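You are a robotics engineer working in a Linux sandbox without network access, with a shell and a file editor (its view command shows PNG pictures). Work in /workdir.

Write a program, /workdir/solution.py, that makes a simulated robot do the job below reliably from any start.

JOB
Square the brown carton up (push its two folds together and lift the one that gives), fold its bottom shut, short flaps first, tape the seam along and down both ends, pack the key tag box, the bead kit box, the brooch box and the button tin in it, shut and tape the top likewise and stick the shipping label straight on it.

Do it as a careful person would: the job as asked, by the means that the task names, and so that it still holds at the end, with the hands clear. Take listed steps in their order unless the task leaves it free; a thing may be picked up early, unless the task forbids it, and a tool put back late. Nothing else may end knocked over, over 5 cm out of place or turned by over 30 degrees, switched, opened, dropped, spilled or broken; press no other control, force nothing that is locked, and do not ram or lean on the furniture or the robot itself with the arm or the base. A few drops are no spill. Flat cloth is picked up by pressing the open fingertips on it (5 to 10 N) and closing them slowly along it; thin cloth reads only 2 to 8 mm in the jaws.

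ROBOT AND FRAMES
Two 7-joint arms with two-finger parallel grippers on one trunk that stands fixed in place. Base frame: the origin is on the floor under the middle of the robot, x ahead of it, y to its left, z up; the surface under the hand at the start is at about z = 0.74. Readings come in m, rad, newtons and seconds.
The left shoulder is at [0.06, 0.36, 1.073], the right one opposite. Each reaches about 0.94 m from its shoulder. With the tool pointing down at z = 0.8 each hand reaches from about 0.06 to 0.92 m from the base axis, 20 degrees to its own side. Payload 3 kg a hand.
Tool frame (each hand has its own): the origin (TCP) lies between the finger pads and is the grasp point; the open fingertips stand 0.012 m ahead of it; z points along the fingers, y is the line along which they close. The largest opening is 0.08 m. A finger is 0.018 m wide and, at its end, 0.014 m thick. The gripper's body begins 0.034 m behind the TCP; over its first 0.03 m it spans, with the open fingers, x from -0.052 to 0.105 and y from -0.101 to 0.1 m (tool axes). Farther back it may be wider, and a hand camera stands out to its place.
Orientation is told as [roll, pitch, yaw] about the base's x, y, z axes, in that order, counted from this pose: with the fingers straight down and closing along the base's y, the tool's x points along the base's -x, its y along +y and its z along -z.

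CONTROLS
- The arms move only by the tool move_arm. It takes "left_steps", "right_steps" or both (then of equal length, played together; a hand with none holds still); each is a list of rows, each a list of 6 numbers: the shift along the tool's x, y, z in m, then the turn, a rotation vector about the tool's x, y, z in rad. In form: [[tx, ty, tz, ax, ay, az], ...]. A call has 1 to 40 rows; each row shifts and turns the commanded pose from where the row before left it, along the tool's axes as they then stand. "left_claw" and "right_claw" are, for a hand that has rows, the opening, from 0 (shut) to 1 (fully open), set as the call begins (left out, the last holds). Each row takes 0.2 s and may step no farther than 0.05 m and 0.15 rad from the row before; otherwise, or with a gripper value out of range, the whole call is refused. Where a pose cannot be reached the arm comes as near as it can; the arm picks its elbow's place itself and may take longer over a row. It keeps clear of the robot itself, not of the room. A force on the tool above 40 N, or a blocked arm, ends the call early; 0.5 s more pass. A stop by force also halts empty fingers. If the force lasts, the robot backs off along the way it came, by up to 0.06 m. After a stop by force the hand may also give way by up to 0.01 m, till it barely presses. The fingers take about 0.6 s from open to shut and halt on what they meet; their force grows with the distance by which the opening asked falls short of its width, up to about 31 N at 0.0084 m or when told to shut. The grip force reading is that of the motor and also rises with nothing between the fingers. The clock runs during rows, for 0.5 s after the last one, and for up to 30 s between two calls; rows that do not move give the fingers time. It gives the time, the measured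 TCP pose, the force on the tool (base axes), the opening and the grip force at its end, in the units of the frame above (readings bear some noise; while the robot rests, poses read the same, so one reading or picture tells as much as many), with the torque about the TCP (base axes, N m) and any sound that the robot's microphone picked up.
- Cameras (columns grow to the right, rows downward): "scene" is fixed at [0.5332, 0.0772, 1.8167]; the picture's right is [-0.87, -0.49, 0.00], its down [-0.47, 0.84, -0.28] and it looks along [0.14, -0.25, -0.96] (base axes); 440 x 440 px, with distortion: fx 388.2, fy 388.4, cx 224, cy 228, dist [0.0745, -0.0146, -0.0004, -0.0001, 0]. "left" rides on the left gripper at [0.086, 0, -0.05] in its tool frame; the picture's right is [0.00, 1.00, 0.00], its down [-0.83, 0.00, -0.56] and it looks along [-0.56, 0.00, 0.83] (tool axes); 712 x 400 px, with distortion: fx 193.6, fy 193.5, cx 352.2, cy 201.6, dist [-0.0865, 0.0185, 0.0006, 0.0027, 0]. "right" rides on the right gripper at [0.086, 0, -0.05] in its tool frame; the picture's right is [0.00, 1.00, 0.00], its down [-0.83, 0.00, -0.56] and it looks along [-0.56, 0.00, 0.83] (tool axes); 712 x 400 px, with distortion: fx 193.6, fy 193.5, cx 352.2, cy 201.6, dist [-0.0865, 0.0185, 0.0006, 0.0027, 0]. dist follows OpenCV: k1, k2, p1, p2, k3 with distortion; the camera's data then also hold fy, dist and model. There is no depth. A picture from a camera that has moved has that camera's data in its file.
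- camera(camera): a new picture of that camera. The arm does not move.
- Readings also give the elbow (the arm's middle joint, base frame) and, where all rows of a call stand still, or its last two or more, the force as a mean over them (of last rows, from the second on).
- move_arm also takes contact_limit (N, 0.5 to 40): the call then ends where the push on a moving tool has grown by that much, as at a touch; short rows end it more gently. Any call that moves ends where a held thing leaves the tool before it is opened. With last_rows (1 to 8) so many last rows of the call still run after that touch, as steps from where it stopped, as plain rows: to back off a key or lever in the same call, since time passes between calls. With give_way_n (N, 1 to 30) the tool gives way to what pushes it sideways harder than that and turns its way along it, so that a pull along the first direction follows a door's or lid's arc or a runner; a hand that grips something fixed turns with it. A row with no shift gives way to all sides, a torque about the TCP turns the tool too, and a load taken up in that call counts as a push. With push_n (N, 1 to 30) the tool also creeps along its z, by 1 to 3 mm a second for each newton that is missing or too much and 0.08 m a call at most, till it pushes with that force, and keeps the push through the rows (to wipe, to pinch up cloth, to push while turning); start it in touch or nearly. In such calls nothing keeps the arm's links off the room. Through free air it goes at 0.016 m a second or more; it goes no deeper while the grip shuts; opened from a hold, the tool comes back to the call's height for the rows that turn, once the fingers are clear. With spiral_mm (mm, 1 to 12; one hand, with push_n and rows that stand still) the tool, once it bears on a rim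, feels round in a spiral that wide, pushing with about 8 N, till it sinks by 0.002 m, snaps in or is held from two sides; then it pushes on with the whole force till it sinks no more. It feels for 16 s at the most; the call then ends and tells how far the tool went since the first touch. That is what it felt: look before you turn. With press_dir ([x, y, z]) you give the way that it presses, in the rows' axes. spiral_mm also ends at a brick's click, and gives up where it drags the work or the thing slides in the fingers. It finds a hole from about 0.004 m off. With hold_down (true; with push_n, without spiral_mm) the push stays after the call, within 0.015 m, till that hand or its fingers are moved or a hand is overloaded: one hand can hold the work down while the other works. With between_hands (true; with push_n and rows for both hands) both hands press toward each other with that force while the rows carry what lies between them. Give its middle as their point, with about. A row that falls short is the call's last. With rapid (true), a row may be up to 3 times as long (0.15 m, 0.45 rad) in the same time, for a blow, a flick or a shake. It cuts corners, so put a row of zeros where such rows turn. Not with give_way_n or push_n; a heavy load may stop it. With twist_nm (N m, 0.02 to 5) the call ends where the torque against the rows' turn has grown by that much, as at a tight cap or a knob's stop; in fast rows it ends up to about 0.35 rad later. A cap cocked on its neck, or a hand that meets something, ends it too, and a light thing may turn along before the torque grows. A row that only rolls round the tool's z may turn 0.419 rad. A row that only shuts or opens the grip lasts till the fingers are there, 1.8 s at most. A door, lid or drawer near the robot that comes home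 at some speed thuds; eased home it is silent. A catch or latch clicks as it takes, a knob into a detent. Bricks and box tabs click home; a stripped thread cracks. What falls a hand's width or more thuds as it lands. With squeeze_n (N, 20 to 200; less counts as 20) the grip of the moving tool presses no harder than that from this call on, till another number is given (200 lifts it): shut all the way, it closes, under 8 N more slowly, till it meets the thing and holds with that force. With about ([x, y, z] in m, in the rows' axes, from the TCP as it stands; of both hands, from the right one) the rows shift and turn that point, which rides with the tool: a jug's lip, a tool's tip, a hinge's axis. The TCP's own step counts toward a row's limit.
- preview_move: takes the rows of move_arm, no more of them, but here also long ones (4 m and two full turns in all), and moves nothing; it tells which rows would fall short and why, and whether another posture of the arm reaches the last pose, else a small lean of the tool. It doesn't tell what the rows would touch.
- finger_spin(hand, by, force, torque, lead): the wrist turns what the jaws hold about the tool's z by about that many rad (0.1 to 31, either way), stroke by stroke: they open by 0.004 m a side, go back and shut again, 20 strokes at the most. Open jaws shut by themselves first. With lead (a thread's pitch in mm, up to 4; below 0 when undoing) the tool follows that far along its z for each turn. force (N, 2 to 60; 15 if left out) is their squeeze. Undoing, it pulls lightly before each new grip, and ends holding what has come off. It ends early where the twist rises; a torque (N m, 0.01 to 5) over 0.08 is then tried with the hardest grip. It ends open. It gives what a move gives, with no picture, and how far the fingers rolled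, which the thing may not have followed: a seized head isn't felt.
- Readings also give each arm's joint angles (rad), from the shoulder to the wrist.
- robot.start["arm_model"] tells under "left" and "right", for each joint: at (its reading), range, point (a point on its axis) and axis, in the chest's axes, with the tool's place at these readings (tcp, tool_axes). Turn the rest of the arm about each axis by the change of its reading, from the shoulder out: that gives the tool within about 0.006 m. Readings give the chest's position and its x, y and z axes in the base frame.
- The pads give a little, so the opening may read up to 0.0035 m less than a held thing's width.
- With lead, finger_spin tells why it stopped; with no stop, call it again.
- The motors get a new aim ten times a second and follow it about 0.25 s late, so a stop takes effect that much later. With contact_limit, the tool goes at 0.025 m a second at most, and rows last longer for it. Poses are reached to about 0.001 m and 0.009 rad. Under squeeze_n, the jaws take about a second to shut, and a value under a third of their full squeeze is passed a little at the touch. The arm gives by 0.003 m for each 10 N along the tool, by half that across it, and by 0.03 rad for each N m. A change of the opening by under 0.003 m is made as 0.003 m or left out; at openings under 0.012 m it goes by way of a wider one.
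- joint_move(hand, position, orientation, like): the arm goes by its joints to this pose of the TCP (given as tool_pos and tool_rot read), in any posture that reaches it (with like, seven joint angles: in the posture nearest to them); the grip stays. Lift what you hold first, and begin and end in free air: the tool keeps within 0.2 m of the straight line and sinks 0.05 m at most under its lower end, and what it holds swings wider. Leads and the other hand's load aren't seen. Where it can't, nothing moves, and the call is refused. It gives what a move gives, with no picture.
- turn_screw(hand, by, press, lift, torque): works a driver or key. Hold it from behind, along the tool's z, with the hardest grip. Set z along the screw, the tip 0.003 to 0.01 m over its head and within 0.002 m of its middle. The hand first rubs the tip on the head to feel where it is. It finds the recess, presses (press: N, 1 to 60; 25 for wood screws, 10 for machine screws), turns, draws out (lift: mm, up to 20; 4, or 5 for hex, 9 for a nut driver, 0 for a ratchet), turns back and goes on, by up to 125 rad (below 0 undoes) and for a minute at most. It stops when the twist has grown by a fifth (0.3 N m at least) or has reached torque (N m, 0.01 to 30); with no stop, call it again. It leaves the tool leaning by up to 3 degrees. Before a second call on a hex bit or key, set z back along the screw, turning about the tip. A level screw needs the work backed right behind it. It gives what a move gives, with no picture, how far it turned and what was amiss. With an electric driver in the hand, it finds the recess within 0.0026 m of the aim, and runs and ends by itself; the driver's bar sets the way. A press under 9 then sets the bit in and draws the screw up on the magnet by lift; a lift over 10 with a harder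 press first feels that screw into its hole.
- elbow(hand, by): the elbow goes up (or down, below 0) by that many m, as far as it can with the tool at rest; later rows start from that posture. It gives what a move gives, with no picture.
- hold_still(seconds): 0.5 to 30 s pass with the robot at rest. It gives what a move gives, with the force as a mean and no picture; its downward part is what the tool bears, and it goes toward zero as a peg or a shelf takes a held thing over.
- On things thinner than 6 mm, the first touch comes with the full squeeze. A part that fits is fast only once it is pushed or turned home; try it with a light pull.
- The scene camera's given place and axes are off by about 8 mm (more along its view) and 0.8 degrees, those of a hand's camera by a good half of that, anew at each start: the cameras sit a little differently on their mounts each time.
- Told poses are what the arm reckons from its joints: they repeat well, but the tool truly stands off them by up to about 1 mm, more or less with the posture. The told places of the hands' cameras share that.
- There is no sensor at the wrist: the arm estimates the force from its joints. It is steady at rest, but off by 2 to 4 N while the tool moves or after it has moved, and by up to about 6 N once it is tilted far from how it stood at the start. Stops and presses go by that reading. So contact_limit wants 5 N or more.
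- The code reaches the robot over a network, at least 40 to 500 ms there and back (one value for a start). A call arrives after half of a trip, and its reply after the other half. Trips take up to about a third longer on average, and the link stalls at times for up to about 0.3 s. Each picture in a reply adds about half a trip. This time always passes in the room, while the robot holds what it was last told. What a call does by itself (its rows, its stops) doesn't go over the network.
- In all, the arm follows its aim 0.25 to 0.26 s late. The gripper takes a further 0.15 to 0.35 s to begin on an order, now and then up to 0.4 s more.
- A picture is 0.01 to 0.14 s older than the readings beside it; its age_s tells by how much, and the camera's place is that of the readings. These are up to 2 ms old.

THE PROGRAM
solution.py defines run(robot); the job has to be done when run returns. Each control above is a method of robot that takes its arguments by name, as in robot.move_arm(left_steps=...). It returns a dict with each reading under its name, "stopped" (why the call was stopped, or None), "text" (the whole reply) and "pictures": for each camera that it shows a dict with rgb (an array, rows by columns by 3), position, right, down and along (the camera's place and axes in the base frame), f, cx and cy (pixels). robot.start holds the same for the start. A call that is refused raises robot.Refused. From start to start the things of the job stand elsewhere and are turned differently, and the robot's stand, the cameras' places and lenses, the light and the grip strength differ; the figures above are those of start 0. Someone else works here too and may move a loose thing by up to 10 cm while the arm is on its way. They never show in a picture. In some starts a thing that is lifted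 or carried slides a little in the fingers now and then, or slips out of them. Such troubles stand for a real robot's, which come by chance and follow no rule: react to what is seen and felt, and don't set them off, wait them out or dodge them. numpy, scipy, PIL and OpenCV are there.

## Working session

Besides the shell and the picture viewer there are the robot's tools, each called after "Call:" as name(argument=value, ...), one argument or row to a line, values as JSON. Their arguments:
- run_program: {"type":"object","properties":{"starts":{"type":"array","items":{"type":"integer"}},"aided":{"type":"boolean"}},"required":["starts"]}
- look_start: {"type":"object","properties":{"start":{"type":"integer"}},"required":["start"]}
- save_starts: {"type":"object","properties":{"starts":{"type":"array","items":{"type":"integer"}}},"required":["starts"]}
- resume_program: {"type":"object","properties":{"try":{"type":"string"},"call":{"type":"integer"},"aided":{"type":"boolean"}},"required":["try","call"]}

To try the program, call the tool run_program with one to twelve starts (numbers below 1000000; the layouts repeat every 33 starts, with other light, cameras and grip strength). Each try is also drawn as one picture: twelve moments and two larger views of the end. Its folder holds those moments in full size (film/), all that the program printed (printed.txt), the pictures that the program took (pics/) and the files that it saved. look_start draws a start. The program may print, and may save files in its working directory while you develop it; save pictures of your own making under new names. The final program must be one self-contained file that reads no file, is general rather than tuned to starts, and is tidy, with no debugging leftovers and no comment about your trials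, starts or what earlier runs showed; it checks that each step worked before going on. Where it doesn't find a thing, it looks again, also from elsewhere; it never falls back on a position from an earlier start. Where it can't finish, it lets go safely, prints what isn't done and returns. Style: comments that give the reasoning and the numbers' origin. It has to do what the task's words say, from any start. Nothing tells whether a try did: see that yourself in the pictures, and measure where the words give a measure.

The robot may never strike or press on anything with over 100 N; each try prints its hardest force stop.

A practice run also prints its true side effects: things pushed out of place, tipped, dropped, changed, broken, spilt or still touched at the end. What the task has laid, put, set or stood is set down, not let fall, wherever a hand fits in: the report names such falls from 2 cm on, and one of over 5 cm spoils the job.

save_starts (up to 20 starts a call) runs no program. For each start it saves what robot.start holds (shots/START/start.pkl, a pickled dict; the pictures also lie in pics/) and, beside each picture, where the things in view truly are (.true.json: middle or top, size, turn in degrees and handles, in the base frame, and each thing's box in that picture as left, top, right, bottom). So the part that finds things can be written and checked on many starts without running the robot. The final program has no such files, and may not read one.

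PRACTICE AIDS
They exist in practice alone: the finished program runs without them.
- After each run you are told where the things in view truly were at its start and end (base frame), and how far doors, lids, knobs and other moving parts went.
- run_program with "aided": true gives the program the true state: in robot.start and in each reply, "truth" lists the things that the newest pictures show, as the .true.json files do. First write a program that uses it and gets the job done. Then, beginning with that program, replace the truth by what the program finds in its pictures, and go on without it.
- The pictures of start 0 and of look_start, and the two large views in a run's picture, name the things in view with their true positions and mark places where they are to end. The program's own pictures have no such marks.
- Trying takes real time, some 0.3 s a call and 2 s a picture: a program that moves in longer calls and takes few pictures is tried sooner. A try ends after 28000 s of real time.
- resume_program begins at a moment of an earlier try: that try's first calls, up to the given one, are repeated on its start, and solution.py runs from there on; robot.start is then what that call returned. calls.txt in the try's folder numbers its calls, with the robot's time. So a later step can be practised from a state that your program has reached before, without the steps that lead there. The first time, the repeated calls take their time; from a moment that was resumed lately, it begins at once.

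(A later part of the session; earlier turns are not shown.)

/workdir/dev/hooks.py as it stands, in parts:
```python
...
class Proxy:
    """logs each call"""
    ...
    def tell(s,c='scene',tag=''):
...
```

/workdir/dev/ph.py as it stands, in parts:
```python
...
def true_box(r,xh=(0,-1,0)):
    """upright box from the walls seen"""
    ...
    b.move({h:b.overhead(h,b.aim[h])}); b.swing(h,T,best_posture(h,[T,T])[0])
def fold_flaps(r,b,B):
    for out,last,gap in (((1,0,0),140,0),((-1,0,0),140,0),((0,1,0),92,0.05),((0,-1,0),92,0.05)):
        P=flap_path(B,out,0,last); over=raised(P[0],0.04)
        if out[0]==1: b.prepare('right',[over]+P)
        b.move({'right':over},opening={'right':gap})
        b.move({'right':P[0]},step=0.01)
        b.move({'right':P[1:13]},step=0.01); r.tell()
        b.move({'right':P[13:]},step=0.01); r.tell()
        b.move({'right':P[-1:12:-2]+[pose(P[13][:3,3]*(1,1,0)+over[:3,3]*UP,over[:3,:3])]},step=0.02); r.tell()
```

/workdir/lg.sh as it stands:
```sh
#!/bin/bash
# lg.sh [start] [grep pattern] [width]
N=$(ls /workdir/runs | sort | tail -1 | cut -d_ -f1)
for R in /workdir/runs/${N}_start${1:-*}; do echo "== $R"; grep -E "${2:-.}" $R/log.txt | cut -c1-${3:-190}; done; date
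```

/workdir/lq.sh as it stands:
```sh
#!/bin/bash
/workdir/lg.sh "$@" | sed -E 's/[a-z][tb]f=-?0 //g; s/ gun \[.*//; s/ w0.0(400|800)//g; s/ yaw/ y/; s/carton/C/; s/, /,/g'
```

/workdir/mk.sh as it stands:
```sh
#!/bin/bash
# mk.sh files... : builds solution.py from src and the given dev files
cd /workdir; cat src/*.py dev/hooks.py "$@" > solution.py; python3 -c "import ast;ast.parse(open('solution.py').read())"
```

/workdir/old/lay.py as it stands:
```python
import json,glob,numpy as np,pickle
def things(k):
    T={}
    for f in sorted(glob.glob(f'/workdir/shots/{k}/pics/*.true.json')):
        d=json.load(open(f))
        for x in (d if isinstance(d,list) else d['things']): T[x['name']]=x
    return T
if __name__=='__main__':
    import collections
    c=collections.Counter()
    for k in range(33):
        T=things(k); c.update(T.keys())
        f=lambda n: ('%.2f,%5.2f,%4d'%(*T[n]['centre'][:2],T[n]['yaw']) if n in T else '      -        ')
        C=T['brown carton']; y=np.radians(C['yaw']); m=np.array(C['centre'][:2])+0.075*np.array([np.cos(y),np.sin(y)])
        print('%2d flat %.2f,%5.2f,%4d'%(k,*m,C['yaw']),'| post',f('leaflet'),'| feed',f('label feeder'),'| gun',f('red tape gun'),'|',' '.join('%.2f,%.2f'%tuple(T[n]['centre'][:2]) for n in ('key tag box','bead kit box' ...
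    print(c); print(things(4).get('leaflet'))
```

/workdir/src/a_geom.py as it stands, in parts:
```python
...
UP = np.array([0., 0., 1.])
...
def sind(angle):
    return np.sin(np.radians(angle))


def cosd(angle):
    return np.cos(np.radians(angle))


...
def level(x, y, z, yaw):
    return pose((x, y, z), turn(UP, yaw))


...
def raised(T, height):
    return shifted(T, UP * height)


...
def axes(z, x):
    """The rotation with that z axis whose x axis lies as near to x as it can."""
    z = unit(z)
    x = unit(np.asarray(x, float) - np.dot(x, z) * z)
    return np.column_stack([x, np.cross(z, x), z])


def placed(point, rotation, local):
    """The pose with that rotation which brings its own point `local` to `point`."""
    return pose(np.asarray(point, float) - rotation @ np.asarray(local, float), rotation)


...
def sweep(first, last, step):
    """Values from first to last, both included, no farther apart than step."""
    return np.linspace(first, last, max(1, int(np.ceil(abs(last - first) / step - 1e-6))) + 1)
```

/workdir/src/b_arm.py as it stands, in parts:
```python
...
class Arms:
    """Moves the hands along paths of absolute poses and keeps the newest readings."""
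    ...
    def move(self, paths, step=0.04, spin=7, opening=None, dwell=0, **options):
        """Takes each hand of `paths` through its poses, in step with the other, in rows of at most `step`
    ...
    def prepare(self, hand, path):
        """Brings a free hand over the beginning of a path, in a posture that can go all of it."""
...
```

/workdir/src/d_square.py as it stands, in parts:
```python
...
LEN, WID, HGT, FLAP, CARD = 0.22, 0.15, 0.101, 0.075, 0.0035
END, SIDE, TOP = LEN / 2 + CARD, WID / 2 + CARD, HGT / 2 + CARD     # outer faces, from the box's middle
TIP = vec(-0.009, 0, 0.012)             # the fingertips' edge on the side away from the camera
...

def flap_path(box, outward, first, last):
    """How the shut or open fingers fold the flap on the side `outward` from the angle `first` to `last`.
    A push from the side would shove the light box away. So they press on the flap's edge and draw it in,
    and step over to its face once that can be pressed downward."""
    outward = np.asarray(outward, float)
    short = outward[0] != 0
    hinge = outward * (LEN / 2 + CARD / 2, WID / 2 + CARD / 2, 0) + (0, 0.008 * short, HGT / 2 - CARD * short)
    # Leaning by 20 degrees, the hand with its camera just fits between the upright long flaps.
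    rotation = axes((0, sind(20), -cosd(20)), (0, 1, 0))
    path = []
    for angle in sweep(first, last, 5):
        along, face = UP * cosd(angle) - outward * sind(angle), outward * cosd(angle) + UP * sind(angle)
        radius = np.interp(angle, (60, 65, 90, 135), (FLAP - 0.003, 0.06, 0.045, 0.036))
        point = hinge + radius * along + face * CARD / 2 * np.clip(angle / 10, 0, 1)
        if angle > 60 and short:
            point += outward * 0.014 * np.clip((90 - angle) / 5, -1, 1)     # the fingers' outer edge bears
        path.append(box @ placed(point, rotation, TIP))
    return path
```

```bash
cd /workdir; cat dev/x8.py; ls runs | tail -5; ./lq.sh | tail -50; cat dev/core.py
```

```text
def run(robot):
    r=Proxy(robot); b=Arms(r); C=true_flat(r); park(b,'right')
    L=C@placed((-0.16,0,0.007),axes((0,0,-1),(-1,0,0)),(0,0,0.012))
    b.prepare('left',[raised(L,0.05),L]); b.move({'left':raised(L,0.03)},opening={'left':0.04}); b.move({'left':raised(L,-0.009)},step=0.005)
    for lean in (0,8,20,35,-8,-20,-35):
        R=axes((sind(lean),0,-cosd(lean)),(1,0,0))
        T=lambda y,z:C@placed((0.11,y,0.007+z+0.009*abs(sind(lean))),R,(0,0,0.012))
        if lean==0: b.prepare('right',[T(0,0.03),T(0,0)])
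        b.move({'right':T(0,0.02)},opening={'right':0.03}); r.quiet=True
        b.move({'right':T(0,-0.006)},step=0.005); F=[]
        for y in (0.015,-0.015):
            b.move({'right':T(y,-0.006)},step=0.005); F.append(b.force('right'))
        log('LEAN',lean,(F[0]-F[1])/2,(F[0]+F[1])/2)
        b.move({'right':T(-0.015,0.02)}); log('LEAN zero',b.force('right'))
    r.tell()
059_start15
060_start15
061_start15
062_start15
063_start15
== /workdir/runs/063_start15
#46 t90  R [0.673 -0.33 1.003] F[0 1.1 10.5] w0.0000 
#47 t91  R [0.672 -0.32 1.003] F[-1.2 -2.3 13] w0.0000 
  TRUTH#48 10 bw=90 lw=90 rbf=8 rw=90 C [0.575,-0.227,0.866] y -85.0 tilt 90
#49 t92  R [0.671 -0.307 1] F[-1.4 0.5 12.5] w0.0000 
  TRUTH#50 20 bw=90 lw=90 rbf=18 rw=90 C [0.575,-0.227,0.866] y -85.0 tilt 90
#51 t94  R [0.67 -0.295 0.995] F[-2.2 1.9 12.4] w0.0000 
  TRUTH#52 30 bw=90 lw=90 rbf=28 rw=90 C [0.575,-0.227,0.867] y -85.0 tilt 90
#53 t95  R [0.669 -0.285 0.987] F[-0.8 0.5 11.4] w0.0000 
  TRUTH#54 40 bw=91 lw=89 rbf=41 rw=89 C [0.574,-0.23,0.868] y -84.0 tilt 90
#55 t96  R [0.668 -0.276 0.977] F[0 1.4 8.3] w0.0000 
  TRUTH#56 50 bw=91 lw=89 rbf=51 rw=89 C [0.573,-0.23,0.869] y -84.0 tilt 90
#57 t97  R [0.668 -0.269 0.966] F[1.3 -0.3 7] w0.0000 
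  TRUTH#58 60 bw=93 lw=87 rbf=61 rw=87 C [0.57,-0.233,0.866] y -83.0 tilt 90
#59 t99  R [0.669 -0.291 0.949] F[-1.4 2.1 4.6] w0.0000 
  TRUTH#60 70 btf=1 bw=93 lw=87 rbf=75 rw=87 C [0.573,-0.261,0.866] y -83.0 tilt 90
#61 t100  R [0.67 -0.294 0.939] F[0 0.4 5.2] w0.0000 
  TRUTH#62 80 btf=1 bw=93 lw=87 rbf=83 rw=87 C [0.574,-0.267,0.866] y -83.0 tilt 90
#63 t101  R [0.669 -0.286 0.929] F[0.2 -2.3 4.2] w0.0000 
  TRUTH#64 90 btf=1 bw=92 lw=88 rbf=90 rw=88 C [0.573,-0.259,0.866] y -83.0 tilt 90
#65 t103  R [0.668 -0.274 0.922] F[-1.1 -0.3 5.2] w0.0000 
  TRUTH#66 100 btf=1 bw=93 lw=87 rbf=96 rw=87 C [0.572,-0.247,0.866] y -83.0 tilt 90
#67 t104  R [0.668 -0.278 0.915] F[0.3 1 4.6] w0.0000 
  TRUTH#68 110 btf=1 bw=93 lw=87 rbf=103 rw=87 C [0.572,-0.25,0.866] y -83.0 tilt 90
#69 t105  R [0.668 -0.28 0.911] F[-2.7 2.3 7.2] w0.0000 
  TRUTH#70 120 btf=1 bw=93 lw=87 rbf=106 rw=87 C [0.572,-0.252,0.867] y -83.0 tilt 90
#71 t106  R [0.668 -0.285 0.909] F[-1.5 3.7 13.1] w0.0000 
  TRUTH#72 130 bbf=1 btf=2 bw=93 lw=87 rbf=108 rw=87 C [0.572,-0.257,0.867] y -82.0 tilt 90
#73 t107  R [0.669 -0.288 0.908] F[-2.8 6.7 17.8] w0.0000 
  TRUTH#74 140 bbf=1 btf=3 bw=93 lw=87 rbf=110 rw=87 C [0.572,-0.26,0.868] y -81.0 tilt 90
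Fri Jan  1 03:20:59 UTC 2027
import numpy as np, cv2, pickle, json
from scipy.spatial.transform import Rotation as Rot
from PIL import Image
HANDS=('left','right')
R0=np.diag([-1.,1.,-1.])
UP=np.array([0.,0.,1.])
TABLE=0.74
def vec(*v): return np.array(v,float)
def unit(v): return np.asarray(v,float)/np.linalg.norm(v)
def turn(axis,deg): return Rot.from_rotvec(unit(axis)*np.radians(deg)).as_matrix()
def Rx(a): return turn((1,0,0),a)
def Ry(a): return turn((0,1,0),a)
def Rz(a): return turn((0,0,1),a)
def sind(a): return np.sin(np.radians(a))
def cosd(a): return np.cos(np.radians(a))
def pose(p=(0,0,0),R=np.eye(3)):
    T=np.eye(4); T[:3,:3]=R; T[:3,3]=p; return T
def inv(T): return pose(-T[:3,:3].T@T[:3,3],T[:3,:3].T)
def at(T,p): return np.asarray(p,float)@T[:3,:3].T+T[:3,3]
def shifted(T,d): return pose(T[:3,3]+d,T[:3,:3])
def axes(z,x):
    z=unit(z); x=unit(np.asarray(x,float)-np.dot(x,z)*z); return np.column_stack([x,np.cross(z,x),z])
def tip_pose(point,R,tip): return pose(np.asarray(point)-R@np.asarray(tip,float),R)
def about(point,axis,deg):
    R=turn(axis,deg); return pose(point-R@point,R)
def angle_between(A,B): return np.degrees(Rot.from_matrix(A[:3,:3].T@B[:3,:3]).magnitude())
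def blend(A,B,s):
    rv=Rot.from_matrix(A[:3,:3].T@B[:3,:3]).as_rotvec()
    return pose(A[:3,3]+s*(B[:3,3]-A[:3,3]),A[:3,:3]@Rot.from_rotvec(rv*s).as_matrix())
LOG=open('log.txt','w')
def log(*a):
    print(*[np.round(x,4).tolist() if isinstance(x,(np.ndarray,float)) else x for x in a],file=LOG); LOG.flush()
class Arms:
    def __init__(s,robot):
        s.robot=robot; s.now=robot.start; s.aim={h:s.measured(h) for h in HANDS}; s.calls=0; s.truth={}; s.strict=True
        s.note(robot.start)
    def note(s,r):
        for t in r.get('truth') or []: s.truth[t['name'].replace('brown carton ','')]=t
    def measured(s,h):
        return pose(s.now[h+'_tool_pos'],Rot.from_euler('xyz',s.now[h+'_tool_rot']).as_matrix()@R0)
    def force(s,h): return np.array(s.now[h+'_contact_force'])
    def width(s,h): return s.now[h+'_width']
    def joints(s,h): return np.array(s.now[h+'_joint angles'])
    def move(s,left=None,right=None,step=0.035,spin=6.5,claw={},dwell=0,**kw):
        paths={h:([p] if isinstance(p,np.ndarray) else list(p)) for h,p in zip(HANDS,(left,right)) if p is not None}
        dense={h:[s.aim[h]] for h in paths}
        for k in range(len(next(iter(paths.values())))):
            n=1
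            for h in paths:
                A,B=dense[h][-1],paths[h][k]
                n=max(n,int(np.ceil(np.linalg.norm(A[:3,3]-B[:3,3])/step-1e-6)),int(np.ceil(angle_between(A,B)/spin-1e-6)))
            for h in paths:
                A=dense[h][-1]; dense[h]+=[blend(A,paths[h][k],(i+1)/n) for i in range(n)]
        for h in dense: dense[h]+=[dense[h][-1]]*dwell
        N=len(next(iter(dense.values())))-1
        for i in range(0,N,40):
            args=dict(kw)
            for h,d in dense.items():
                rows=[]
                for A,B in zip(d[i:i+40],d[i+1:i+41]):
                    D=inv(A)@B; rows.append([float(x) for x in (*D[:3,3],*Rot.from_matrix(D[:3,:3]).as_rotvec())])
                args[h+'_steps']=rows
                if h in claw and i==0: args[h+'_claw']=float(np.clip(claw[h]/0.08,0,1))
            s.now=s.robot.move_arm(**args); s.calls+=1
            for h,d in dense.items():
                M=s.measured(h); E=d[min(i+40,N)]
                off=np.linalg.norm(M[:3,3]-E[:3,3])>0.006+np.linalg.norm(s.force(h))/1500 or angle_between(M,E)>3.5
                if off and not s.now['stopped']:
                    s.now['stopped']='short'; log('   !! SHORT',h,s.joints(h),M[:3,3],E[:3,3],angle_between(M,E))
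                    if s.strict: raise RuntimeError('short')
                s.aim[h]=M if s.now['stopped'] else E
            if s.now['stopped']: break
        extra=[l for l in s.now['text'].split('\n') if not l.startswith(('time_s','left','right','chest','stops so far'))]
        for h in dense:
            M=s.measured(h)
            log('#%d t%.0f'%(s.calls,s.now['time_s']),h[0].upper(),M[:3,3],'err',np.round((M[:3,3]-dense[h][-1][:3,3])*1000,1),'%.1f'%angle_between(M,dense[h][-1]),'F',s.force(h),'T',s.now[h+'_torque'],'w',s.width(h),s.now[h+'_gripper_force'])
        if extra: log('   >>',' | '.join(extra)[:300])
        if s.strict and s.now['stopped'] and 'contact_limit' not in kw: raise RuntimeError('stopped')
        return s.now['stopped']
    def jump(s,h,T,like=None):
        kw={} if like is None else {'like':[float(x) for x in like]}
        s.now=s.robot.joint_move(hand=h,position=[float(x) for x in T[:3,3]],orientation=[float(x) for x in Rot.from_matrix(T[:3,:3]@R0).as_euler('xyz')],**kw); s.calls+=1
        s.aim[h]=T; M=s.measured(h)
        log('#%d t%.0f jump'%(s.calls,s.now['time_s']),h,M[:3,3],'err',np.round((M[:3,3]-T[:3,3])*1000,1),'%.1f'%angle_between(M,T),s.joints(h),s.now['stopped'])
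    def grip(s,h,w,**kw): return s.move(**{h:s.aim[h]},claw={h:w},**kw)
    def wait(s,t): s.now=s.robot.hold_still(seconds=t); s.calls+=1
    def look(s,c):
        r=s.robot.camera(camera=c); s.calls+=1; s.note(r); s.fresh=[t['name'].replace('brown carton ','') for t in r.get('truth') or []]
        return r['pictures'][c]
    def tell(s,c='scene',tag=''):
        s.look(c); T=s.truth
        out=[]
        for n in s.fresh:
            t=T[n]
            if 'now' in t: out.append('%s=%.0f'%(''.join(w[:2] for w in n.split()[:2]),t['now']))
        for n in ('brown carton','red tape gun'):
            if n in s.fresh: out.append('%s %s yaw %s tilt %s'%(n,T[n]['centre'],T[n]['yaw'],T[n]['tilt']))
        log('  TRUTH#%d'%s.calls,tag,' '.join(sorted(out)))
LEN,WID,HGT,FLAP,CARD=0.22,0.15,0.101,0.075,0.0035
def side_hand(B,s,along,tilt,gap,z=0.0,cam=1):
    # s=+1: hand on the box's +y wall
    zt=vec(0,-s*cosd(tilt),-sind(tilt)); xt=cam*vec(0,-s*sind(tilt),cosd(tilt))
    e=1 if tilt>0 else -1
    return B@tip_pose(vec(along,s*(WID/2+CARD+gap),z+0.009*e),axes(zt,xt),(0.009*e*cam,0,0.012))
def flap_grip(B,s,th,splay=0,along=0,back=0):
    d=vec(0,s*sind(splay),cosd(splay))
    hinge=vec(s*WID/2*cosd(th)+along,s*(WID/2*sind(th)+CARD/2),HGT/2)
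    return B@pose(hinge+(0.055+back)*d,axes(-d,(-1,0,0)))
def pairs(P): return dict(left=[p[0] for p in P],right=[p[1] for p in P])
def true_box(b):
    """upright box frame (x along long walls, away from the robot) and shear angle, from the truth"""
    T=b.truth; f=np.array(T['brown carton']['centre']); k=np.array(T['back wall']['centre'])
    u=np.array(T['back wall']['pivot'])-k; u[2]=0; u=unit(u)*np.sign(u[0])
    v=np.cross(UP,u); d=f-k
    if d@v<0: d=-d
    c=(f+k)/2
    return pose(c,np.column_stack([u,v,UP])),np.degrees(np.arctan2(d@v-CARD,d@u))

def wall_hands(B,th,gap,u=0.05,tilt=22,z=0.0):
    d=vec(cosd(th),sind(th)-1,0)*WID/2
    return side_hand(B@pose(d),1,u,tilt,gap,z),side_hand(B@pose(-d),-1,-u,tilt,gap,z)
def short_push(B,e,phi,r=0.045,lean=15,y=0.0):
    """right hand, shut, closing along x, camera to +y; pushes the short flap at the end e*x to phi"""
    d=vec(-e*sind(phi),0,cosd(phi)); n=vec(e*cosd(phi),0,sind(phi))
    p=vec(e*LEN/2,y,HGT/2-CARD)+r*d+n*CARD/2
    R=axes(vec(0,sind(lean),-cosd(lean)),(0,1,0))
    side=e*0.014*np.clip((90-phi)/5,-1,1)
    return B@tip_pose(p+vec(side,0,0),R,(-0.009,0,0.012))
def long_push(B,s,phi,r=0.04,tilt=40,x=0.0):
    d=vec(0,-s*sind(phi),cosd(phi)); n=vec(0,s*cosd(phi),sind(phi))
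    p=vec(x,s*WID/2,HGT/2)+r*d+n*CARD
    R=axes(vec(0,-s*cosd(tilt),-sind(tilt)),(0,0,1))
    return B@tip_pose(p,R,(0.009*np.clip((tilt-phi)/5,-1,1),0,0.012))
def edge_push(B,e,phi,press=0.004,lean=20,y=0.008):
    """fingertip on the top edge of the short flap"""
    d=vec(-e*sind(phi),0,cosd(phi)); n=vec(e*cosd(phi),0,sind(phi))
    p=vec(e*(LEN/2+CARD/2),y,HGT/2-CARD)+(FLAP+0.001-press)*d+n*CARD/2*min(1,phi/10)
    R=axes(vec(0,sind(lean),-cosd(lean)),(0,1,0))
    return B@tip_pose(p,R,(-0.009,0,0.012))
def fix_posture(b,h):
    q=b.joints(h)
    if abs(q[0])>1.6 or abs(q[2])>1.6:
        q[0]-=np.pi*np.sign(q[0]); q[2]-=np.pi*np.sign(q[2]); q[1]=-q[1]
        b.jump(h,b.aim[h],like=q)
GUN_GRIP=pose((-0.05,-0.0165,0),axes((sind(23),0,-cosd(23)),(-1,0,0))); ROLLER=vec(0.141,-0.050,0); RR=0.012
def gun_at(B,x,z,lean,y=0.0):
    """hand pose for the roller's axis at (x, z) of the box frame"""
    a=vec(sind(lean),0,-cosd(lean)); s=vec(cosd(lean),0,sind(lean))
    return B@tip_pose(vec(x,y,z),np.column_stack([a,s,np.cross(a,s)]),ROLLER)@GUN_GRIP
TOP=HGT/2+CARD; END=LEN/2+CARD
def hold_both(B,x,z,lean=40,yaw=-20):
    R=Rz(yaw)@axes(vec(sind(lean),0,-cosd(lean)),(0,0,1))
    return B@tip_pose(vec(x,0,TOP+z),R,(-0.009,0,0.012))
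def hold_side(B,x,z,y=0.058,tilt=35):
    return B@tip_pose(vec(x,y,TOP+z),axes(vec(0,-cosd(tilt),-sind(tilt)),(0,0,1)),(-0.009,0,0.012))
CAM=pose((0.086,0,-0.05),np.column_stack([(0,1,0),(-0.829,0,-0.559),(-0.559,0,0.829)]))
def eye(place,target,top):
    """hand pose with the camera at place, looking at target; top: where the tool's +x side leans"""
    z=unit(np.asarray(target)-place); d=-unit(np.asarray(top,float)-np.dot(top,z)*z)
    return pose(place,np.column_stack([np.cross(d,z),d,z]))@inv(CAM)
```

```bash
cd /workdir; cat kk.py; cat dev/cam.py; cat kt.py v.py lay.py
```

```text
import os,glob; os.chdir('/workdir/tmp')
for f in sorted(glob.glob('/workdir/src/[a-d]_*.py')): exec(open(f).read())
np.set_printoptions(precision=2,suppress=True,linewidth=170)
ROLLER=vec(0.141,-0.050,0); RR=0.012
def gun_pose(B,x,z,lean,G,y=0.0):
    a=vec(sind(lean),0,-cosd(lean)); s=vec(cosd(lean),0,sind(lean))
    return B@placed(vec(x,y,z),np.column_stack([a,s,np.cross(a,s)]),ROLLER)@G
def grasp(t,cam,a=-0.042): return pose((a,-0.0165,0),axes((sind(t),0,-cosd(t)),(cam,0,0)))
def show(h,q,path,every=4):
    tr=list(follow(h,q,path))
    for Q,P,F in tr[::every]+tr[-1:]: print(Q[0],'E',P[0,3],'W',P[0,4],'%.2f@%d'%(F.min(),F.argmin()+1))
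def tape_paths(B,G,l0=-58,l1=-12,l2=40,l3=75,lc=26):
    g=lambda x,z,l:gun_pose(B,x,z,l,G)
    p1=[g(END+RR+0.03,TOP+0.05,l0),g(END+RR+0.02,TOP-0.045,l0),g(END+RR,TOP-0.045,l0),g(END+RR,TOP,l0)]+[g(END+RR*cosd(a),TOP+RR*sind(a),l0+(l1-l0)*a/90) for a in (30,60,90)]
    p2=[g(END,TOP+RR,l1),g(0,TOP+RR,(l1+l2)/2),g(-END,TOP+RR,l2)]
    p3=[g(-END,TOP+RR,l2)]+[g(-END-RR*sind(a),TOP+RR*cosd(a),l2+(l3-l2)*a/90) for a in (30,60,90)]+[g(-END-RR,TOP-0.045,l3),g(-END-RR,TOP-0.045,50),g(-END-RR,TOP-0.045,lc),g(-END-RR-0.03,TOP,lc)]
    return p1,p2,p3
class View:
    def __init__(s,pic):
        s.rgb=np.asarray(pic['rgb']); s.p=np.array(pic['position'],float)
        u,_,v=np.linalg.svd(np.array([pic['right'],pic['down'],pic['along']],float)); s.R=u@v
        s.K=np.array([[pic['f'],0,pic['cx']],[0,pic.get('fy',pic['f']),pic['cy']],[0,0,1.]])
        s.dist=np.array(pic.get('dist',np.zeros(5)),float)
    def project(s,P):
        q=(np.asarray(P,float)-s.p)@s.R.T
        z=np.where(q[...,2]>1e-3,q[...,2],np.nan)
        x,y=q[...,0]/z,q[...,1]/z; r2=x*x+y*y; k1,k2,p1,p2,k3=s.dist
        g=1+r2*(k1+r2*(k2+r2*k3))
        u=x*g+2*p1*x*y+p2*(r2+2*x*x); v=y*g+p1*(r2+2*y*y)+2*p2*x*y
        return np.stack([s.K[0,0]*u+s.K[0,2],s.K[1,1]*v+s.K[1,2]],-1)
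    def rays(s,px):
        px=np.asarray(px,float).reshape(-1,1,2)
        n=cv2.undistortPointsIter(px,s.K,s.dist,None,None,(cv2.TERM_CRITERIA_COUNT,30,0)).reshape(-1,2)
        return np.c_[n,np.ones(len(n))]@s.R
    def on_level(s,px,z):
        d=s.rays(px); return s.p+d*((z-s.p[2])/d[:,2])[:,None]
    def plan(s,T,xr,yr,res):
        X,Y=np.meshgrid(np.arange(xr[0],xr[1],res),np.arange(yr[0],yr[1],res))
        uv=np.nan_to_num(s.project(at(T,np.stack([X,Y,0*X],-1))),nan=-9).astype(np.float32)
        return cv2.remap(s.rgb,uv[...,0],uv[...,1],cv2.INTER_LINEAR)
import os; os.chdir('/workdir/tmp')
exec(open('/workdir/dev/core.py').read()); exec(open('/workdir/dev/kin.py').read())
S=pickle.load(open('/workdir/shots/1/start.pkl','rb'))
CH={h:Chain(S['arm_model'][h]) for h in HANDS}
np.set_printoptions(precision=3,suppress=True,linewidth=160)
def track(h,path,q=None,show=1,name=''):
    c=CH[h]; q=c.q0 if q is None else q
    T=c.fk(q)[0]; worst=0; mm=9
    for k,B in enumerate(path):
        n=max(1,int(max(np.linalg.norm(B[:3,3]-T[:3,3])/0.04,angle_between(T,B)/10)))
        for i in range(n):
            q,e=c.ik(blend(T,B,(i+1)/n),q,iters=14)
            worst=max(worst,e); mm=min(mm,c.margin(q).min())
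        q,e=c.ik(B,q,iters=30); T=B
        if show:
            M,P,Ax=c.fk(q); print(name,h,k,q,'err %.3f'%e,'margin %.2f j%d'%(c.margin(q).min(),c.margin(q).argmin()+1),'elbow',P[3],'wrist',P[4])
    return q,worst,mm
exec(open('/workdir/dev/cam.py').read())
def loadview(f):
    f=f if f.startswith('/') else '/workdir/'+f
    d=json.load(open(f.replace('.png','.json'))); d['rgb']=np.array(Image.open(f).convert('RGB')); return View(d)
def grid(im,xr,yr,res,st=0.02,flip=True):
    im=im.copy()
    if flip: im=np.ascontiguousarray(im[::-1])
    H=im.shape[0]; o=im.copy()
    for x in np.arange(np.ceil(xr[0]/st)*st,xr[1],st):
        u=int(round((x-xr[0])/res)); cv2.line(o,(u,0),(u,H),(255,255,255),1); cv2.putText(im,'%d'%round(x*1000),(u+2,10),0,0.33,(255,255,0),1)
    for y in np.arange(np.ceil(yr[0]/st)*st,yr[1],st):
        v=int(round((y-yr[0])/res)); v=H-1-v if flip else v; cv2.line(o,(0,v),(im.shape[1],v),(255,255,255),1); cv2.putText(im,'%d'%round(y*1000),(2,v-2),0,0.33,(255,255,0),1)
    return cv2.addWeighted(im,0.8,o,0.2,0)
def save(name,im): Image.fromarray(im).save('/workdir/tmp/'+name)
def best(h,T,n=12,seed=0):
    c=CH[h]; rng=np.random.default_rng(seed); out=[]
    for i in range(n):
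        q0=c.q0 if i==0 else np.clip(c.q0+rng.normal(0,0.9,7),c.lo,c.hi)
        q,e=c.ik(T,q0,iters=70)
        if e<1e-3: out.append((c.margin(q).min(),q))
    out.sort(key=lambda x:-x[0]); return out
import sys, numpy as np
from PIL import Image, ImageDraw
# usage: v.py out cols scale file[:x0,y0,x1,y1][:r180] ...
out,cols,scale=sys.argv[1],int(sys.argv[2]),float(sys.argv[3])
ims=[]
for f in sys.argv[4:]:
    p=f.split(':'); im=Image.open(p[0]).convert('RGB')
    for q in p[1:]:
        if q[0]=='r': im=im.rotate(int(q[1:]),expand=True)
        else: im=im.crop(tuple(map(int,q.split(','))))
    im=im.resize((int(im.width*scale),int(im.height*scale)),Image.LANCZOS)
    ImageDraw.Draw(im).text((3,3),p[0].split('/')[-1],fill='yellow')
    ims.append(im)
w=max(i.width for i in ims);h=max(i.height for i in ims)
o=Image.new('RGB',(w*cols,h*((len(ims)+cols-1)//cols)))
for k,i in enumerate(ims): o.paste(i,(w*(k%cols),h*(k//cols)))
o.save(out)
import json,pickle,sys,numpy as np,cv2
def truth(i):
    T={}
    for c in ('scene','left','right'):
        for t in json.load(open(f'/workdir/shots/{i}/pics/000_{c}.true.json'))['things']: T[t['name'].replace('brown carton ','')]=t
    return T
def carton(T):
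    if 'brown carton' in T: t=T['brown carton']; return np.array(t['centre'][:2]),t['yaw']
    t=T['inside']; y=t['yaw']; a=np.radians(y); return np.array(t['top'][:2])+0.045*np.array([-np.sin(a),np.cos(a)]),y
def rect(c,yaw,x0,x1,y0,y1):
    a=np.radians(yaw); R=np.array([[np.cos(a),-np.sin(a)],[np.sin(a),np.cos(a)]])
    return np.array([(x0,y0),(x1,y0),(x1,y1),(x0,y1)])@R.T+np.array(c[:2])
if __name__=='__main__':
    exec(open('/workdir/kt.py').read())
    ims=[]; res=0.0046
    for i in range(33):
        T=truth(i)
        v=loadview(f'shots/{i}/pics/000_scene.png')
        im=v.plan(pose((0,0,TABLE),Rz(-90)),(-0.42,0.78),(0.3,1.15),res)[::-1].copy(); H=im.shape[0]
        px=lambda P:np.c_[(-P[:,1]+0.42)/res,H-1-(P[:,0]-0.3)/res].round().astype(np.int32)
        c,y=carton(T); cv2.polylines(im,[px(rect(c,y,-0.111,0.261,-0.1255,0.1255))],1,(255,160,0),1)
        for n in ('key tag box','bead kit box','brooch box','button tin','label feeder'):
            if n in T:
                t=T[n]; s=t['size']; cv2.polylines(im,[px(rect(t['centre'],t['yaw'],-s[0]/2,s[0]/2,-s[1]/2,s[1]/2))],1,(255,255,255) if 'feed' in n else (0,255,0),1)
        if 'red tape gun' in T:
            t=T['red tape gun']; cv2.polylines(im,[px(rect(t['centre'],t['yaw'],-0.153,-0.02,-0.03,-0.004)),px(rect(t['centre'],t['yaw'],-0.02,0.153,-0.062,0.062))],1,(255,0,0),1)
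        else: print('no gun',i)
        for x in (0.4,0.6,0.8,1.0): im[int(H-1-(x-0.3)/res),::4]=255
        for y in (-0.6,-0.4,-0.2,0,0.2): im[::4,int((-y+0.42)/res)]=255 if y else (255,255,0)
        cv2.putText(im,str(i),(3,16),0,0.6,(255,0,0),2); ims.append(im)
    ims+=[ims[0]*0]*3
    save('a.png',np.vstack([np.hstack(ims[i:i+6]) for i in range(0,36,6)]))
```

```bash
cd /workdir; grep -l edge_push dev/*.py; grep -n -B2 -A12 edge_push dev/e16.py | head -60; cat dev/e25.py; cat dev/e24.py
```

```text
dev/core.py
dev/e16.py
9-    B,th=true_box(b); log(B[:3,3],B[:3,0],th)
10-    for e in (1,-1):
11:        b.move(right=shifted(edge_push(B,e,0),UP*0.05),claw={'right':0}); fix_posture(b,'right'); log(b.joints('right'))
12:        b.move(right=edge_push(B,e,0),step=0.01); b.tell()
13-        for seg in (range(5,31,5),range(35,61,5)):
14:            b.move(right=[edge_push(B,e,a) for a in seg],step=0.01); b.tell()
15-        b.move(right=[short_push(B,e,a,r=np.interp(a,(65,90,135),(0.06,0.045,0.036)),lean=20,y=0.008) for a in range(65,91,5)],step=0.01); b.tell()
16-        b.move(right=[short_push(B,e,a,r=np.interp(a,(65,90,135),(0.06,0.045,0.036)),lean=20,y=0.008) for a in range(95,136,5)],step=0.01); b.tell()
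17-        b.move(right=shifted(b.aim['right'],UP*0.13),step=0.015); b.tell()
18-        B,th=true_box(b); log(B[:3,3],B[:3,0],th)
19-    def lp(a,s): return long_push(B,s,a,r=np.interp(a,(0,90),(0.055,0.04)),tilt=60)
20-    P=[lp(-15,s) for s in (1,-1)]
21-    b.move(left=shifted(P[0],vec(0,0.04,0.08)),right=shifted(P[1],vec(0,-0.04,0.08)),claw={'left':0.08,'right':0.08})
22-    log(b.joints('left'),b.joints('right'))
23-    b.move(left=shifted(P[0],vec(0,0.02,0.0)),right=shifted(P[1],vec(0,-0.02,0.0))); b.tell()
24-    for seg in (range(-15,1,5),range(5,21,5),range(25,46,5),range(50,81,5),(85,90),(95,)):
25-        b.move(**pairs([[lp(a,s) for s in (1,-1)] for a in seg]),step=0.012); b.tell()
26-    b.move(left=shifted(b.aim['left'],vec(0,0.05,0.1)),right=shifted(b.aim['right'],vec(0,-0.05,0.1)),step=0.015); b.tell()
def run(robot):
    b=Arms(robot); b.strict=False
    B=pose((0.6215,-0.1535,0.866))
    b.move(right=gun_at(B,-END-RR-0.005,TOP-0.036,52),step=0.005)
    for l in (46,42,38,34,30,26,22,18):
        b.move(right=gun_at(B,-END-RR+0.001,TOP-0.036,l),spin=1.5); log('lean',l)
    b.tell('left')
    b.move(right=gun_at(B,-END-0.05,TOP-0.036,l),spin=2,step=0.003); b.tell('left')
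def gun_pose(B,x,z,lean,G,y=0.0):
    a=vec(sind(lean),0,-cosd(lean)); s=vec(cosd(lean),0,sind(lean))
    return B@tip_pose(vec(x,y,z),np.column_stack([a,s,np.cross(a,s)]),ROLLER)@G
def grasp(t,cam,a=-0.05): return pose((a,-0.0165,0),axes((sind(t),0,-cosd(t)),(cam,0,0)))
def tape_path(B,G,l0=-60,l1=80):
    return [gun_pose(B,*p,G) for p in ((END+RR,TOP-0.05,l0),(END+RR,TOP,l0),(END,TOP+RR,-25),(END,TOP+RR,5),(0,TOP+RR,15),(-END,TOP+RR,40),(-END-RR,TOP,l1),(-END-RR,TOP-0.055,l1),(-END-RR-0.005,TOP-0.055,30))]
def run(robot):
    b=Arms(robot); b.strict=False
    b.move(left=pose((0.4,0.55,1.1),R0))
    G=grasp(28,1,-0.042)
    for psi,x,y,z in ((-72,0.67,-0.22,0.866),(-72,0.67,-0.22,0.81),(-80,0.67,-0.28,0.81)):
        log('-----',psi,x,y,z)
        P=tape_path(pose((x,y,z),Rz(psi)),G)
        b.jump('right',pose((0.5,-0.55,1.1),R0),like=(-0.4,0.2,0,2,0,1,0))
        try: b.jump('right',shifted(P[0],UP*0.05),like=(-1.3,1.0,1.05,1.8,1.0,0.5,-1.3))
        except robot.Refused as e: log(e); continue
        for T in P:
            b.move(right=T,step=0.02,spin=4); log('      q',b.joints('right'),b.now['right_elbow'])
        b.move(right=shifted(b.aim['right'],UP*0.05))
```

```bash
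cd /workdir; python3 - <<'E'
s=open('src/d_square.py').read()
i=s.index('def flap_path')
s=s[:i]+'''def flap_pose(box, outward, angle, radius, beside=0., lean=0., aside=0., press=0.003):
    """The fingertips on the flap at the side `outward` when it is folded by `angle`: `radius` from its
    crease and then `beside` outward. The wrist leans toward the robot, which lifts the camera."""
    outward = np.asarray(outward, float)
    hinge = outward * (END - CARD / 2, SIDE - CARD / 2, 0) + (0, aside, HGT / 2 - CARD * abs(outward[0]))
    along, face = UP * cosd(angle) - outward * sind(angle), outward * cosd(angle) + UP * sind(angle)
    point = hinge + radius * along + face * CARD / 2 + outward * beside - UP * press
    return box @ placed(point, axes((0, sind(lean), -cosd(lean)), (0, 1, 0)), TIP)


def flap_strokes(box, outward):
    """How the right hand creases a flap. A push from the side would shove the light box away, so the
    fingers press on the flap's edge and draw it in, and they never slide on it. A flap springs back by
    up to 55 degrees, and the long ones only pass over short ones that lie nearly level. So a second stroke
    takes a short flap on to 140 degrees, near its crease, where the hand still fits between the long flaps."""
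    if outward[1]:
        lean = 20 if outward[1] < 0 else 10
        edge = [flap_pose(box, outward, angle, FLAP + 0.0005, lean=lean) for angle in sweep(0, 90, 6)]
        return [edge + edge[-3:4:-2]]
    edge = [flap_pose(box, outward, angle, FLAP + 0.0005, 0, 20, 0.01) for angle in sweep(0, 90, 6)]
    # The shut fingertips are 0.028 m wide; past the level their outer edge bears instead of their inner one.
    face = [flap_pose(box, outward, angle, 0.054, 0.014, 28, 0.028) for angle in sweep(36, 90, 6)]
    face += [flap_pose(box, outward, angle, 0.026, -0.014, 28, 0.028) for angle in sweep(100, 140, 10)]
    return [edge + edge[-3:4:-2], face + face[-3:2:-2]]
'''
open('src/d_square.py','w').write(s)
s=open('dev/ph.py').read()
i=s.index('def fold_flaps')
s=s[:i]+'''def fold_flaps(r,b,B):
    for out,gap in (((1,0,0),0),((-1,0,0),0),((0,1,0),0.05),((0,-1,0),0.05)):
        S=flap_strokes(B,out); over=raised(S[0][0],0.02)
        if out[0]==1: b.prepare('right',[over]+sum(S,[]))
        else: b.move({'right':raised(b.aim['right'],over[2,3]-b.aim['right'][2,3])})
        b.move({'right':over},opening={'right':gap})
        b.move({'right':S[0][0]},step=0.01)
        b.move({'right':S[0][1:16]},step=0.012); r.tell()
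        b.move({'right':S[0][16:]},step=0.02); r.tell()
        if len(S)>1:
            b.move({'right':S[1][:15]},step=0.012); r.tell()
            b.move({'right':S[1][15:]},step=0.02); r.tell()
'''
open('dev/ph.py','w').write(s)
E
cat > dev/x7.py <<'E'
def run(robot):
    r=Proxy(robot,42); b=Arms(r)
    r.tell(); B=true_box(r)
    fold_flaps(r,b,B); true_box(r)
E
./mk.sh dev/ph.py dev/x7.py; sed -n 38,48p runs/062_start15/calls.txt
```

```text
38 75.6 s move_arm
39 75.8 s camera
40 76.8 s move_arm
41 80.2 s joint_move
42 80.3 s camera
43 81.5 s move_arm
44 87.1 s joint_move
45 88.6 s move_arm
46 90.0 s move_arm
47 93.0 s move_arm
48 93.1 s camera
```

Call:
resume_program(
  try="062_start15",
  call=42,
  aided=true,
)

```text
start 15: the program crashed; ended at 122 s after 28 calls; force stops 1, the hardest at 50 N; side effects: order carton back bottom is still touched; picture: runs/064_start15/film.png
truly, at the start (base frame, m): brown carton middle [0.623, -0.202, 0.742], turned -93.0 degrees; key tag box middle [0.573, 0.063, 0.754], turned 80.0 degrees; brown carton inside top [0.578, -0.2, 0.818], turned -93.0 degrees; bead kit box middle [0.567, 0.178, 0.757], turned 12.0 degrees; brooch box middle [0.735, 0.208, 0.756], turned -22.0 degrees; button tin middle [0.725, 0.06, 0.754], turned 59.0 degrees; shipping label middle [0.835, 0.037, 0.815], turned -117.0 degrees; brown carton left wall middle [0.624, -0.167, 0.748], turned to 2.0 degrees (shut 90.0, open 0.0); brown carton left bottom flap middle [0.539, -0.163, 0.748], turned to 0.0 degrees (shut 90.0, open 0.0); brown carton front bottom flap middle [0.534, -0.198, 0.742], turned to 0.0 degrees (shut 90.0, open 0.0); brown carton back wall middle [0.616, -0.351, 0.751], turned to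 178.0 degrees (shut 90.0, open 0.0); brown carton left top flap middle [0.709, -0.17, 0.748], turned to 0.0 degrees (shut 90.0, open 0.0); brown carton front top flap middle [0.711, -0.205, 0.742], turned to 0.0 degrees (shut 90.0, open 0.0); brown carton back bottom flap middle [0.527, -0.347, 0.751], turned to 0.0 degrees (shut 90.0, open 0.0); brown carton back top flap middle [0.705, -0.355, 0.751], turned to 0.0 degrees (shut 90.0, open 0.0); brown carton right wall middle [0.614, -0.387, 0.744], turned to 2.0 degrees (shut 90.0, open 0.0)
truly, at the end (base frame, m): brown carton middle [0.509, -0.233, 0.866], turned -85.0 degrees; key tag box middle [0.573, 0.063, 0.754], turned 80.0 degrees; brown carton inside top [0.585, -0.226, 0.911], turned -85.0 degrees; bead kit box middle [0.567, 0.178, 0.757], turned 12.0 degrees; brooch box middle [0.735, 0.208, 0.756], turned -22.0 degrees; button tin middle [0.725, 0.06, 0.754], turned 59.0 degrees; shipping label middle [0.835, 0.037, 0.815], turned -117.0 degrees; brown carton back bottom flap middle [0.662, -0.223, 0.955], turned to 0.7 degrees (shut 90.0, open 0.0); brown carton back wall middle [0.662, -0.223, 0.866], turned to 91.1 degrees (shut 90.0, open 0.0); brown carton left bottom flap middle [0.579, -0.152, 0.927], turned to 69.0 degrees (shut 90.0, open 0.0); brown carton right bottom flap middle [0.592, -0.304, 0.927], turned to 69.4 degrees (shut 90.0, open 0.0); brown carton front bottom flap middle [0.509, -0.233, 0.955], turned to -0.2 degrees (shut 90.0, open 0.0); brown carton left wall middle [0.577, -0.116, 0.866], turned to 88.9 degrees (shut 90.0, open 0.0); brown carton right wall middle [0.595, -0.339, 0.866], turned to 88.9 degrees (shut 90.0, open 0.0); brown carton back top flap middle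 [0.662, -0.223, 0.778], turned to -0.1 degrees (shut 90.0, open 0.0); brown carton left top flap middle [0.577, -0.116, 0.782], turned to -0.0 degrees (shut 90.0, open 0.0)
truly, parts that move: brown carton left wall turns from 90 (shut) to 0 (open) degrees: 2 at the start, 2 to 135 on the way, 88.9 at the end; brown carton left bottom flap turns from 90 (shut) to 0 (open) degrees: 0 at the start, 0 to 134.3 on the way, 69 at the end; brown carton front bottom flap turns from 90 (shut) to 0 (open) degrees: 0 at the start, -0.2 to 0 on the way, -0.2 at the end; brown carton back wall turns from 90 (shut) to 0 (open) degrees: 178 at the start, 45 to 178 on the way, 91.1 at the end; brown carton left top flap turns from 90 (shut) to 0 (open) degrees: 0 at the start, 0 to 0 on the way, -0 at the end; brown carton front top flap turns from 90 (shut) to 0 (open) degrees: 0 at the start, 0 to 1 on the way, 0.7 at the end; brown carton back bottom flap turns from 90 (shut) to 0 (open) degrees: 0 at the start, -0.3 to 0.9 on the way, 0.7 at the end; brown carton back top flap turns from 90 (shut) to 0 (open) degrees: 0 at the start, -0.1 to 2 on the way, -0.1 at the end
Traceback (most recent call last):
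  File "solution.py", line 510, in run
    fold_flaps(r,b,B); true_box(r)
    ~~~~~~~~~~^^^^^^^
  File "solution.py", line 502, in fold_flaps
    b.move({'right':S[0][1:16]},step=0.012); r.tell()
    ~~~~~~^^^^^^^^^^^^^^^^^^^^^^^^^^^^^^^^^
  File "solution.py", line 277, in move
    raise Trouble(stopped)
<run_path>.Trouble: stopped in row 11 (right hand): the force on the tool passed its limit at 50 N (the readings are from after the stop); the commanded pose is now the measured one
```

```bash
cd /workdir; ./lq.sh
```

```text
== /workdir/runs/064_start15
  TRUTH#43  bw=90 ftf=1 lw=90 C [0.574,-0.227,0.866] y -85.0 tilt 90
  BOX [0.6505 -0.2205 0.866] -85.8 ['back wall','brown C','left wall']
#44 t82  R [0.686 -0.376 1.099] F[3.7 0.3 3.8] w0.0349 
#45 t87 joint_move R [0.673 -0.332 1.1] F[-0.5 0.2 2.3] w0.0349 q[1.85 -1.14 -1.33 1.98 -1.31 1.34 -2.44] 
#46 t88  R [0.673 -0.332 1.02] F[0.3 0.9 3.1] w0.0000 
#47 t89  R [0.674 -0.332 1.004] F[0.1 0.1 9.3] w0.0000 
#48 t93  R [0.667 -0.255 0.927] F[0.6 0.6 4.9] w0.0000 
  TRUTH#49  bw=91 lw=89 rbf=92 rw=89 C [0.573,-0.225,0.866] y -85.0 tilt 90
#50 t95  R [0.67 -0.295 0.991] F[-1.7 -0.9 2] w0.0000 
  TRUTH#51  bw=92 lw=88 rbf=46 rw=88 C [0.573,-0.226,0.866] y -85.0 tilt 90
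#52 t99  R [0.687 -0.297 0.91] F[-0.1 0.6 9.8] w0.0000 
  TRUTH#53  btf=1 bw=93 ftf=1 rbf=134 rw=87 C [0.573,-0.223,0.866] y -85.0 tilt 90
#54 t101  R [0.687 -0.298 0.953] F[-0.6 -0.4 2] w0.0000 
  TRUTH#55  bw=93 lw=87 rbf=69 rw=87 C [0.572,-0.223,0.866] y -85.0 tilt 90
#56 t102  R [0.686 -0.298 1.02] F[0.6 -2.1 2.2] w0.0000 
#57 t104  R [0.657 -0.106 1.02] F[-1.2 -1.6 2.1] w0.0000 
#58 t105  R [0.656 -0.105 1.003] F[0.9 -0.2 10.1] w0.0000 
#59 t108  R [0.662 -0.182 0.928] F[-1.1 0.3 5.6] w0.0000 
  TRUTH#60  btf=2 bw=93 lbf=92 lw=87 rbf=69 rw=87 C [0.574,-0.223,0.866] y -85.0 tilt 90
#61 t110  R [0.659 -0.144 0.991] F[-1.3 -0.2 3.5] w0.0000 
  TRUTH#62  btf=2 bw=93 lbf=46 lw=87 rbf=69 rw=87 C [0.574,-0.22,0.866] y -85.0 tilt 90
#63 t114  R [0.675 -0.139 0.91] F[-0.6 -0.4 10.7] w0.0000 
  TRUTH#64  btf=1 bw=93 ftf=1 lbf=134 lw=87 rbf=69 C [0.574,-0.222,0.866] y -85.0 tilt 90
#65 t116  R [0.675 -0.138 0.954] F[-0.7 -0.6 0.5] w0.0000 
  TRUTH#66  btf=1 bw=93 lbf=69 lw=87 rbf=69 rw=87 C [0.574,-0.222,0.866] y -85.0 tilt 90
#67 t117  R [0.674 -0.138 1.023] F[-1.3 -1.8 1.3] w0.0000 
#68 t118  R [0.735 -0.214 1.023] F[-0.2 -0.3 1.4] w0.0503 
#69 t119  R [0.735 -0.214 1.003] F[0.2 -1 1.7] w0.0503 
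#70 t122  R [0.672 -0.219 0.988] F[-1.8 1.2 4.9] w0.0499 >> stopped in row 11 (right hand): the force on the tool passed its limit at 50 N (the readings are from after the stop); the command
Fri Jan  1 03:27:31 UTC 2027
```

```bash
cd /workdir; python3 - <<'E'
s=open('src/d_square.py').read()
s=s.replace("(0, 1, 0)), TIP)\n\n\ndef flap_strokes","(0, 1, 0)), TIP * (abs(outward[0]), 1, 1))\n\n\ndef flap_strokes")
s=s.replace("lean = 20 if outward[1] < 0 else 10","lean = 15 if outward[1] < 0 else 0")
open('src/d_square.py','w').write(s)
E
cat > dev/x7.py <<'E'
def run(robot):
    r=Proxy(robot,67); b=Arms(r)
    r.tell(); B=true_box(r)
    for out,gap in (((0,1,0),0.05),((0,-1,0),0.05)):
        S=flap_strokes(B,out); over=raised(S[0][0],0.02)
        b.move({'right':raised(b.aim['right'],over[2,3]-b.aim['right'][2,3])})
        b.move({'right':over},opening={'right':gap})
        b.move({'right':S[0][0]},step=0.01)
        for i in range(1,16,3):
            b.move({'right':S[0][i:i+3]},step=0.012); r.tell()
        b.move({'right':S[0][15]},dwell=20); r.tell()
        b.move({'right':S[0][16:]},step=0.02); r.tell()
    b.move({'right':S[0][-1]},dwell=30); r.tell()
    true_box(r)
E
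./mk.sh dev/ph.py dev/x7.py
```

```text
(no output)
```

Call:
resume_program(
  try="064_start15",
  call=67,
  aided=true,
)

```text
start 15: the program crashed; ended at 125 s after 9 calls; force stops 1, the hardest at 46 N; side effects: order carton back bottom is still touched; picture: runs/065_start15/film.png
truly, at the start (base frame, m): brown carton middle [0.623, -0.202, 0.742], turned -93.0 degrees; key tag box middle [0.573, 0.063, 0.754], turned 80.0 degrees; brown carton inside top [0.578, -0.2, 0.818], turned -93.0 degrees; bead kit box middle [0.567, 0.178, 0.757], turned 12.0 degrees; brooch box middle [0.735, 0.208, 0.756], turned -22.0 degrees; button tin middle [0.725, 0.06, 0.754], turned 59.0 degrees; shipping label middle [0.835, 0.037, 0.815], turned -117.0 degrees; brown carton left wall middle [0.624, -0.167, 0.748], turned to 2.0 degrees (shut 90.0, open 0.0); brown carton left bottom flap middle [0.539, -0.163, 0.748], turned to 0.0 degrees (shut 90.0, open 0.0); brown carton front bottom flap middle [0.534, -0.198, 0.742], turned to 0.0 degrees (shut 90.0, open 0.0); brown carton back wall middle [0.616, -0.351, 0.751], turned to 178.0 degrees (shut 90.0, open 0.0); brown carton left top flap middle [0.709, -0.17, 0.748], turned to 0.0 degrees (shut 90.0, open 0.0); brown carton front top flap middle [0.711, -0.205, 0.742], turned to 0.0 degrees (shut 90.0, open 0.0); brown carton back bottom flap middle [0.527, -0.347, 0.751], turned to 0.0 degrees (shut 90.0, open 0.0); brown carton back top flap middle [0.705, -0.355, 0.751], turned to 0.0 degrees (shut 90.0, open 0.0); brown carton right wall middle [0.614, -0.387, 0.744], turned to 2.0 degrees (shut 90.0, open 0.0)
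truly, at the end (base frame, m): brown carton middle [0.534, -0.231, 0.866], turned -85.0 degrees; key tag box middle [0.573, 0.063, 0.754], turned 80.0 degrees; brown carton inside top [0.61, -0.224, 0.911], turned -85.0 degrees; bead kit box middle [0.567, 0.178, 0.757], turned 12.0 degrees; brooch box middle [0.735, 0.208, 0.756], turned -22.0 degrees; button tin middle [0.725, 0.06, 0.754], turned 59.0 degrees; shipping label middle [0.835, 0.037, 0.815], turned -117.0 degrees; brown carton back bottom flap middle [0.686, -0.22, 0.955], turned to 1.0 degrees (shut 90.0, open 0.0); brown carton left bottom flap middle [0.603, -0.15, 0.926], turned to 70.4 degrees (shut 90.0, open 0.0); brown carton right bottom flap middle [0.618, -0.301, 0.927], turned to 68.8 degrees (shut 90.0, open 0.0); brown carton back wall middle [0.687, -0.22, 0.866], turned to 90.9 degrees (shut 90.0, open 0.0); brown carton front bottom flap middle [0.534, -0.231, 0.955], turned to -0.4 degrees (shut 90.0, open 0.0); brown carton left wall middle [0.601, -0.114, 0.866], turned to 89.1 degrees (shut 90.0, open 0.0); brown carton right wall middle [0.62, -0.337, 0.866], turned to 89.1 degrees (shut 90.0, open 0.0); brown carton back top flap middle [0.692, -0.219, 0.778], turned to -7.3 degrees (shut 90.0, open 0.0); brown carton left top flap middle [0.601, -0.114, 0.781], turned to 0.0 degrees (shut 90.0, open 0.0)
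truly, parts that move: brown carton left wall turns from 90 (shut) to 0 (open) degrees: 2 at the start, 2 to 90 on the way, 89.1 at the end; brown carton left bottom flap turns from 90 (shut) to 0 (open) degrees: 0 at the start, 0 to 138 on the way, 70.4 at the end; brown carton front bottom flap turns from 90 (shut) to 0 (open) degrees: 0 at the start, -0.4 to 0 on the way, -0.4 at the end; brown carton back wall turns from 90 (shut) to 0 (open) degrees: 178 at the start, 90 to 178 on the way, 90.9 at the end; brown carton left top flap turns from 90 (shut) to 0 (open) degrees: 0 at the start, 0 to 0 on the way, 0 at the end; brown carton front top flap turns from 90 (shut) to 0 (open) degrees: 0 at the start, 0 to 1.1 on the way, 0.9 at the end; brown carton back bottom flap turns from 90 (shut) to 0 (open) degrees: 0 at the start, -0.7 to 7.7 on the way, 1 at the end; brown carton back top flap turns from 90 (shut) to 0 (open) degrees: 0 at the start, -20 to 1.7 on the way, -7.3 at the end
Traceback (most recent call last):
  File "solution.py", line 516, in run
    b.move({'right':S[0][i:i+3]},step=0.012); r.tell()
    ~~~~~~^^^^^^^^^^^^^^^^^^^^^^^^^^^^^^^^^^
  File "solution.py", line 277, in move
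    raise Trouble(stopped)
<run_path>.Trouble: stopped in row 3 (right hand): the force on the tool passed its limit at 46 N (the readings are from after the stop); the commanded pose is now the measured one
```

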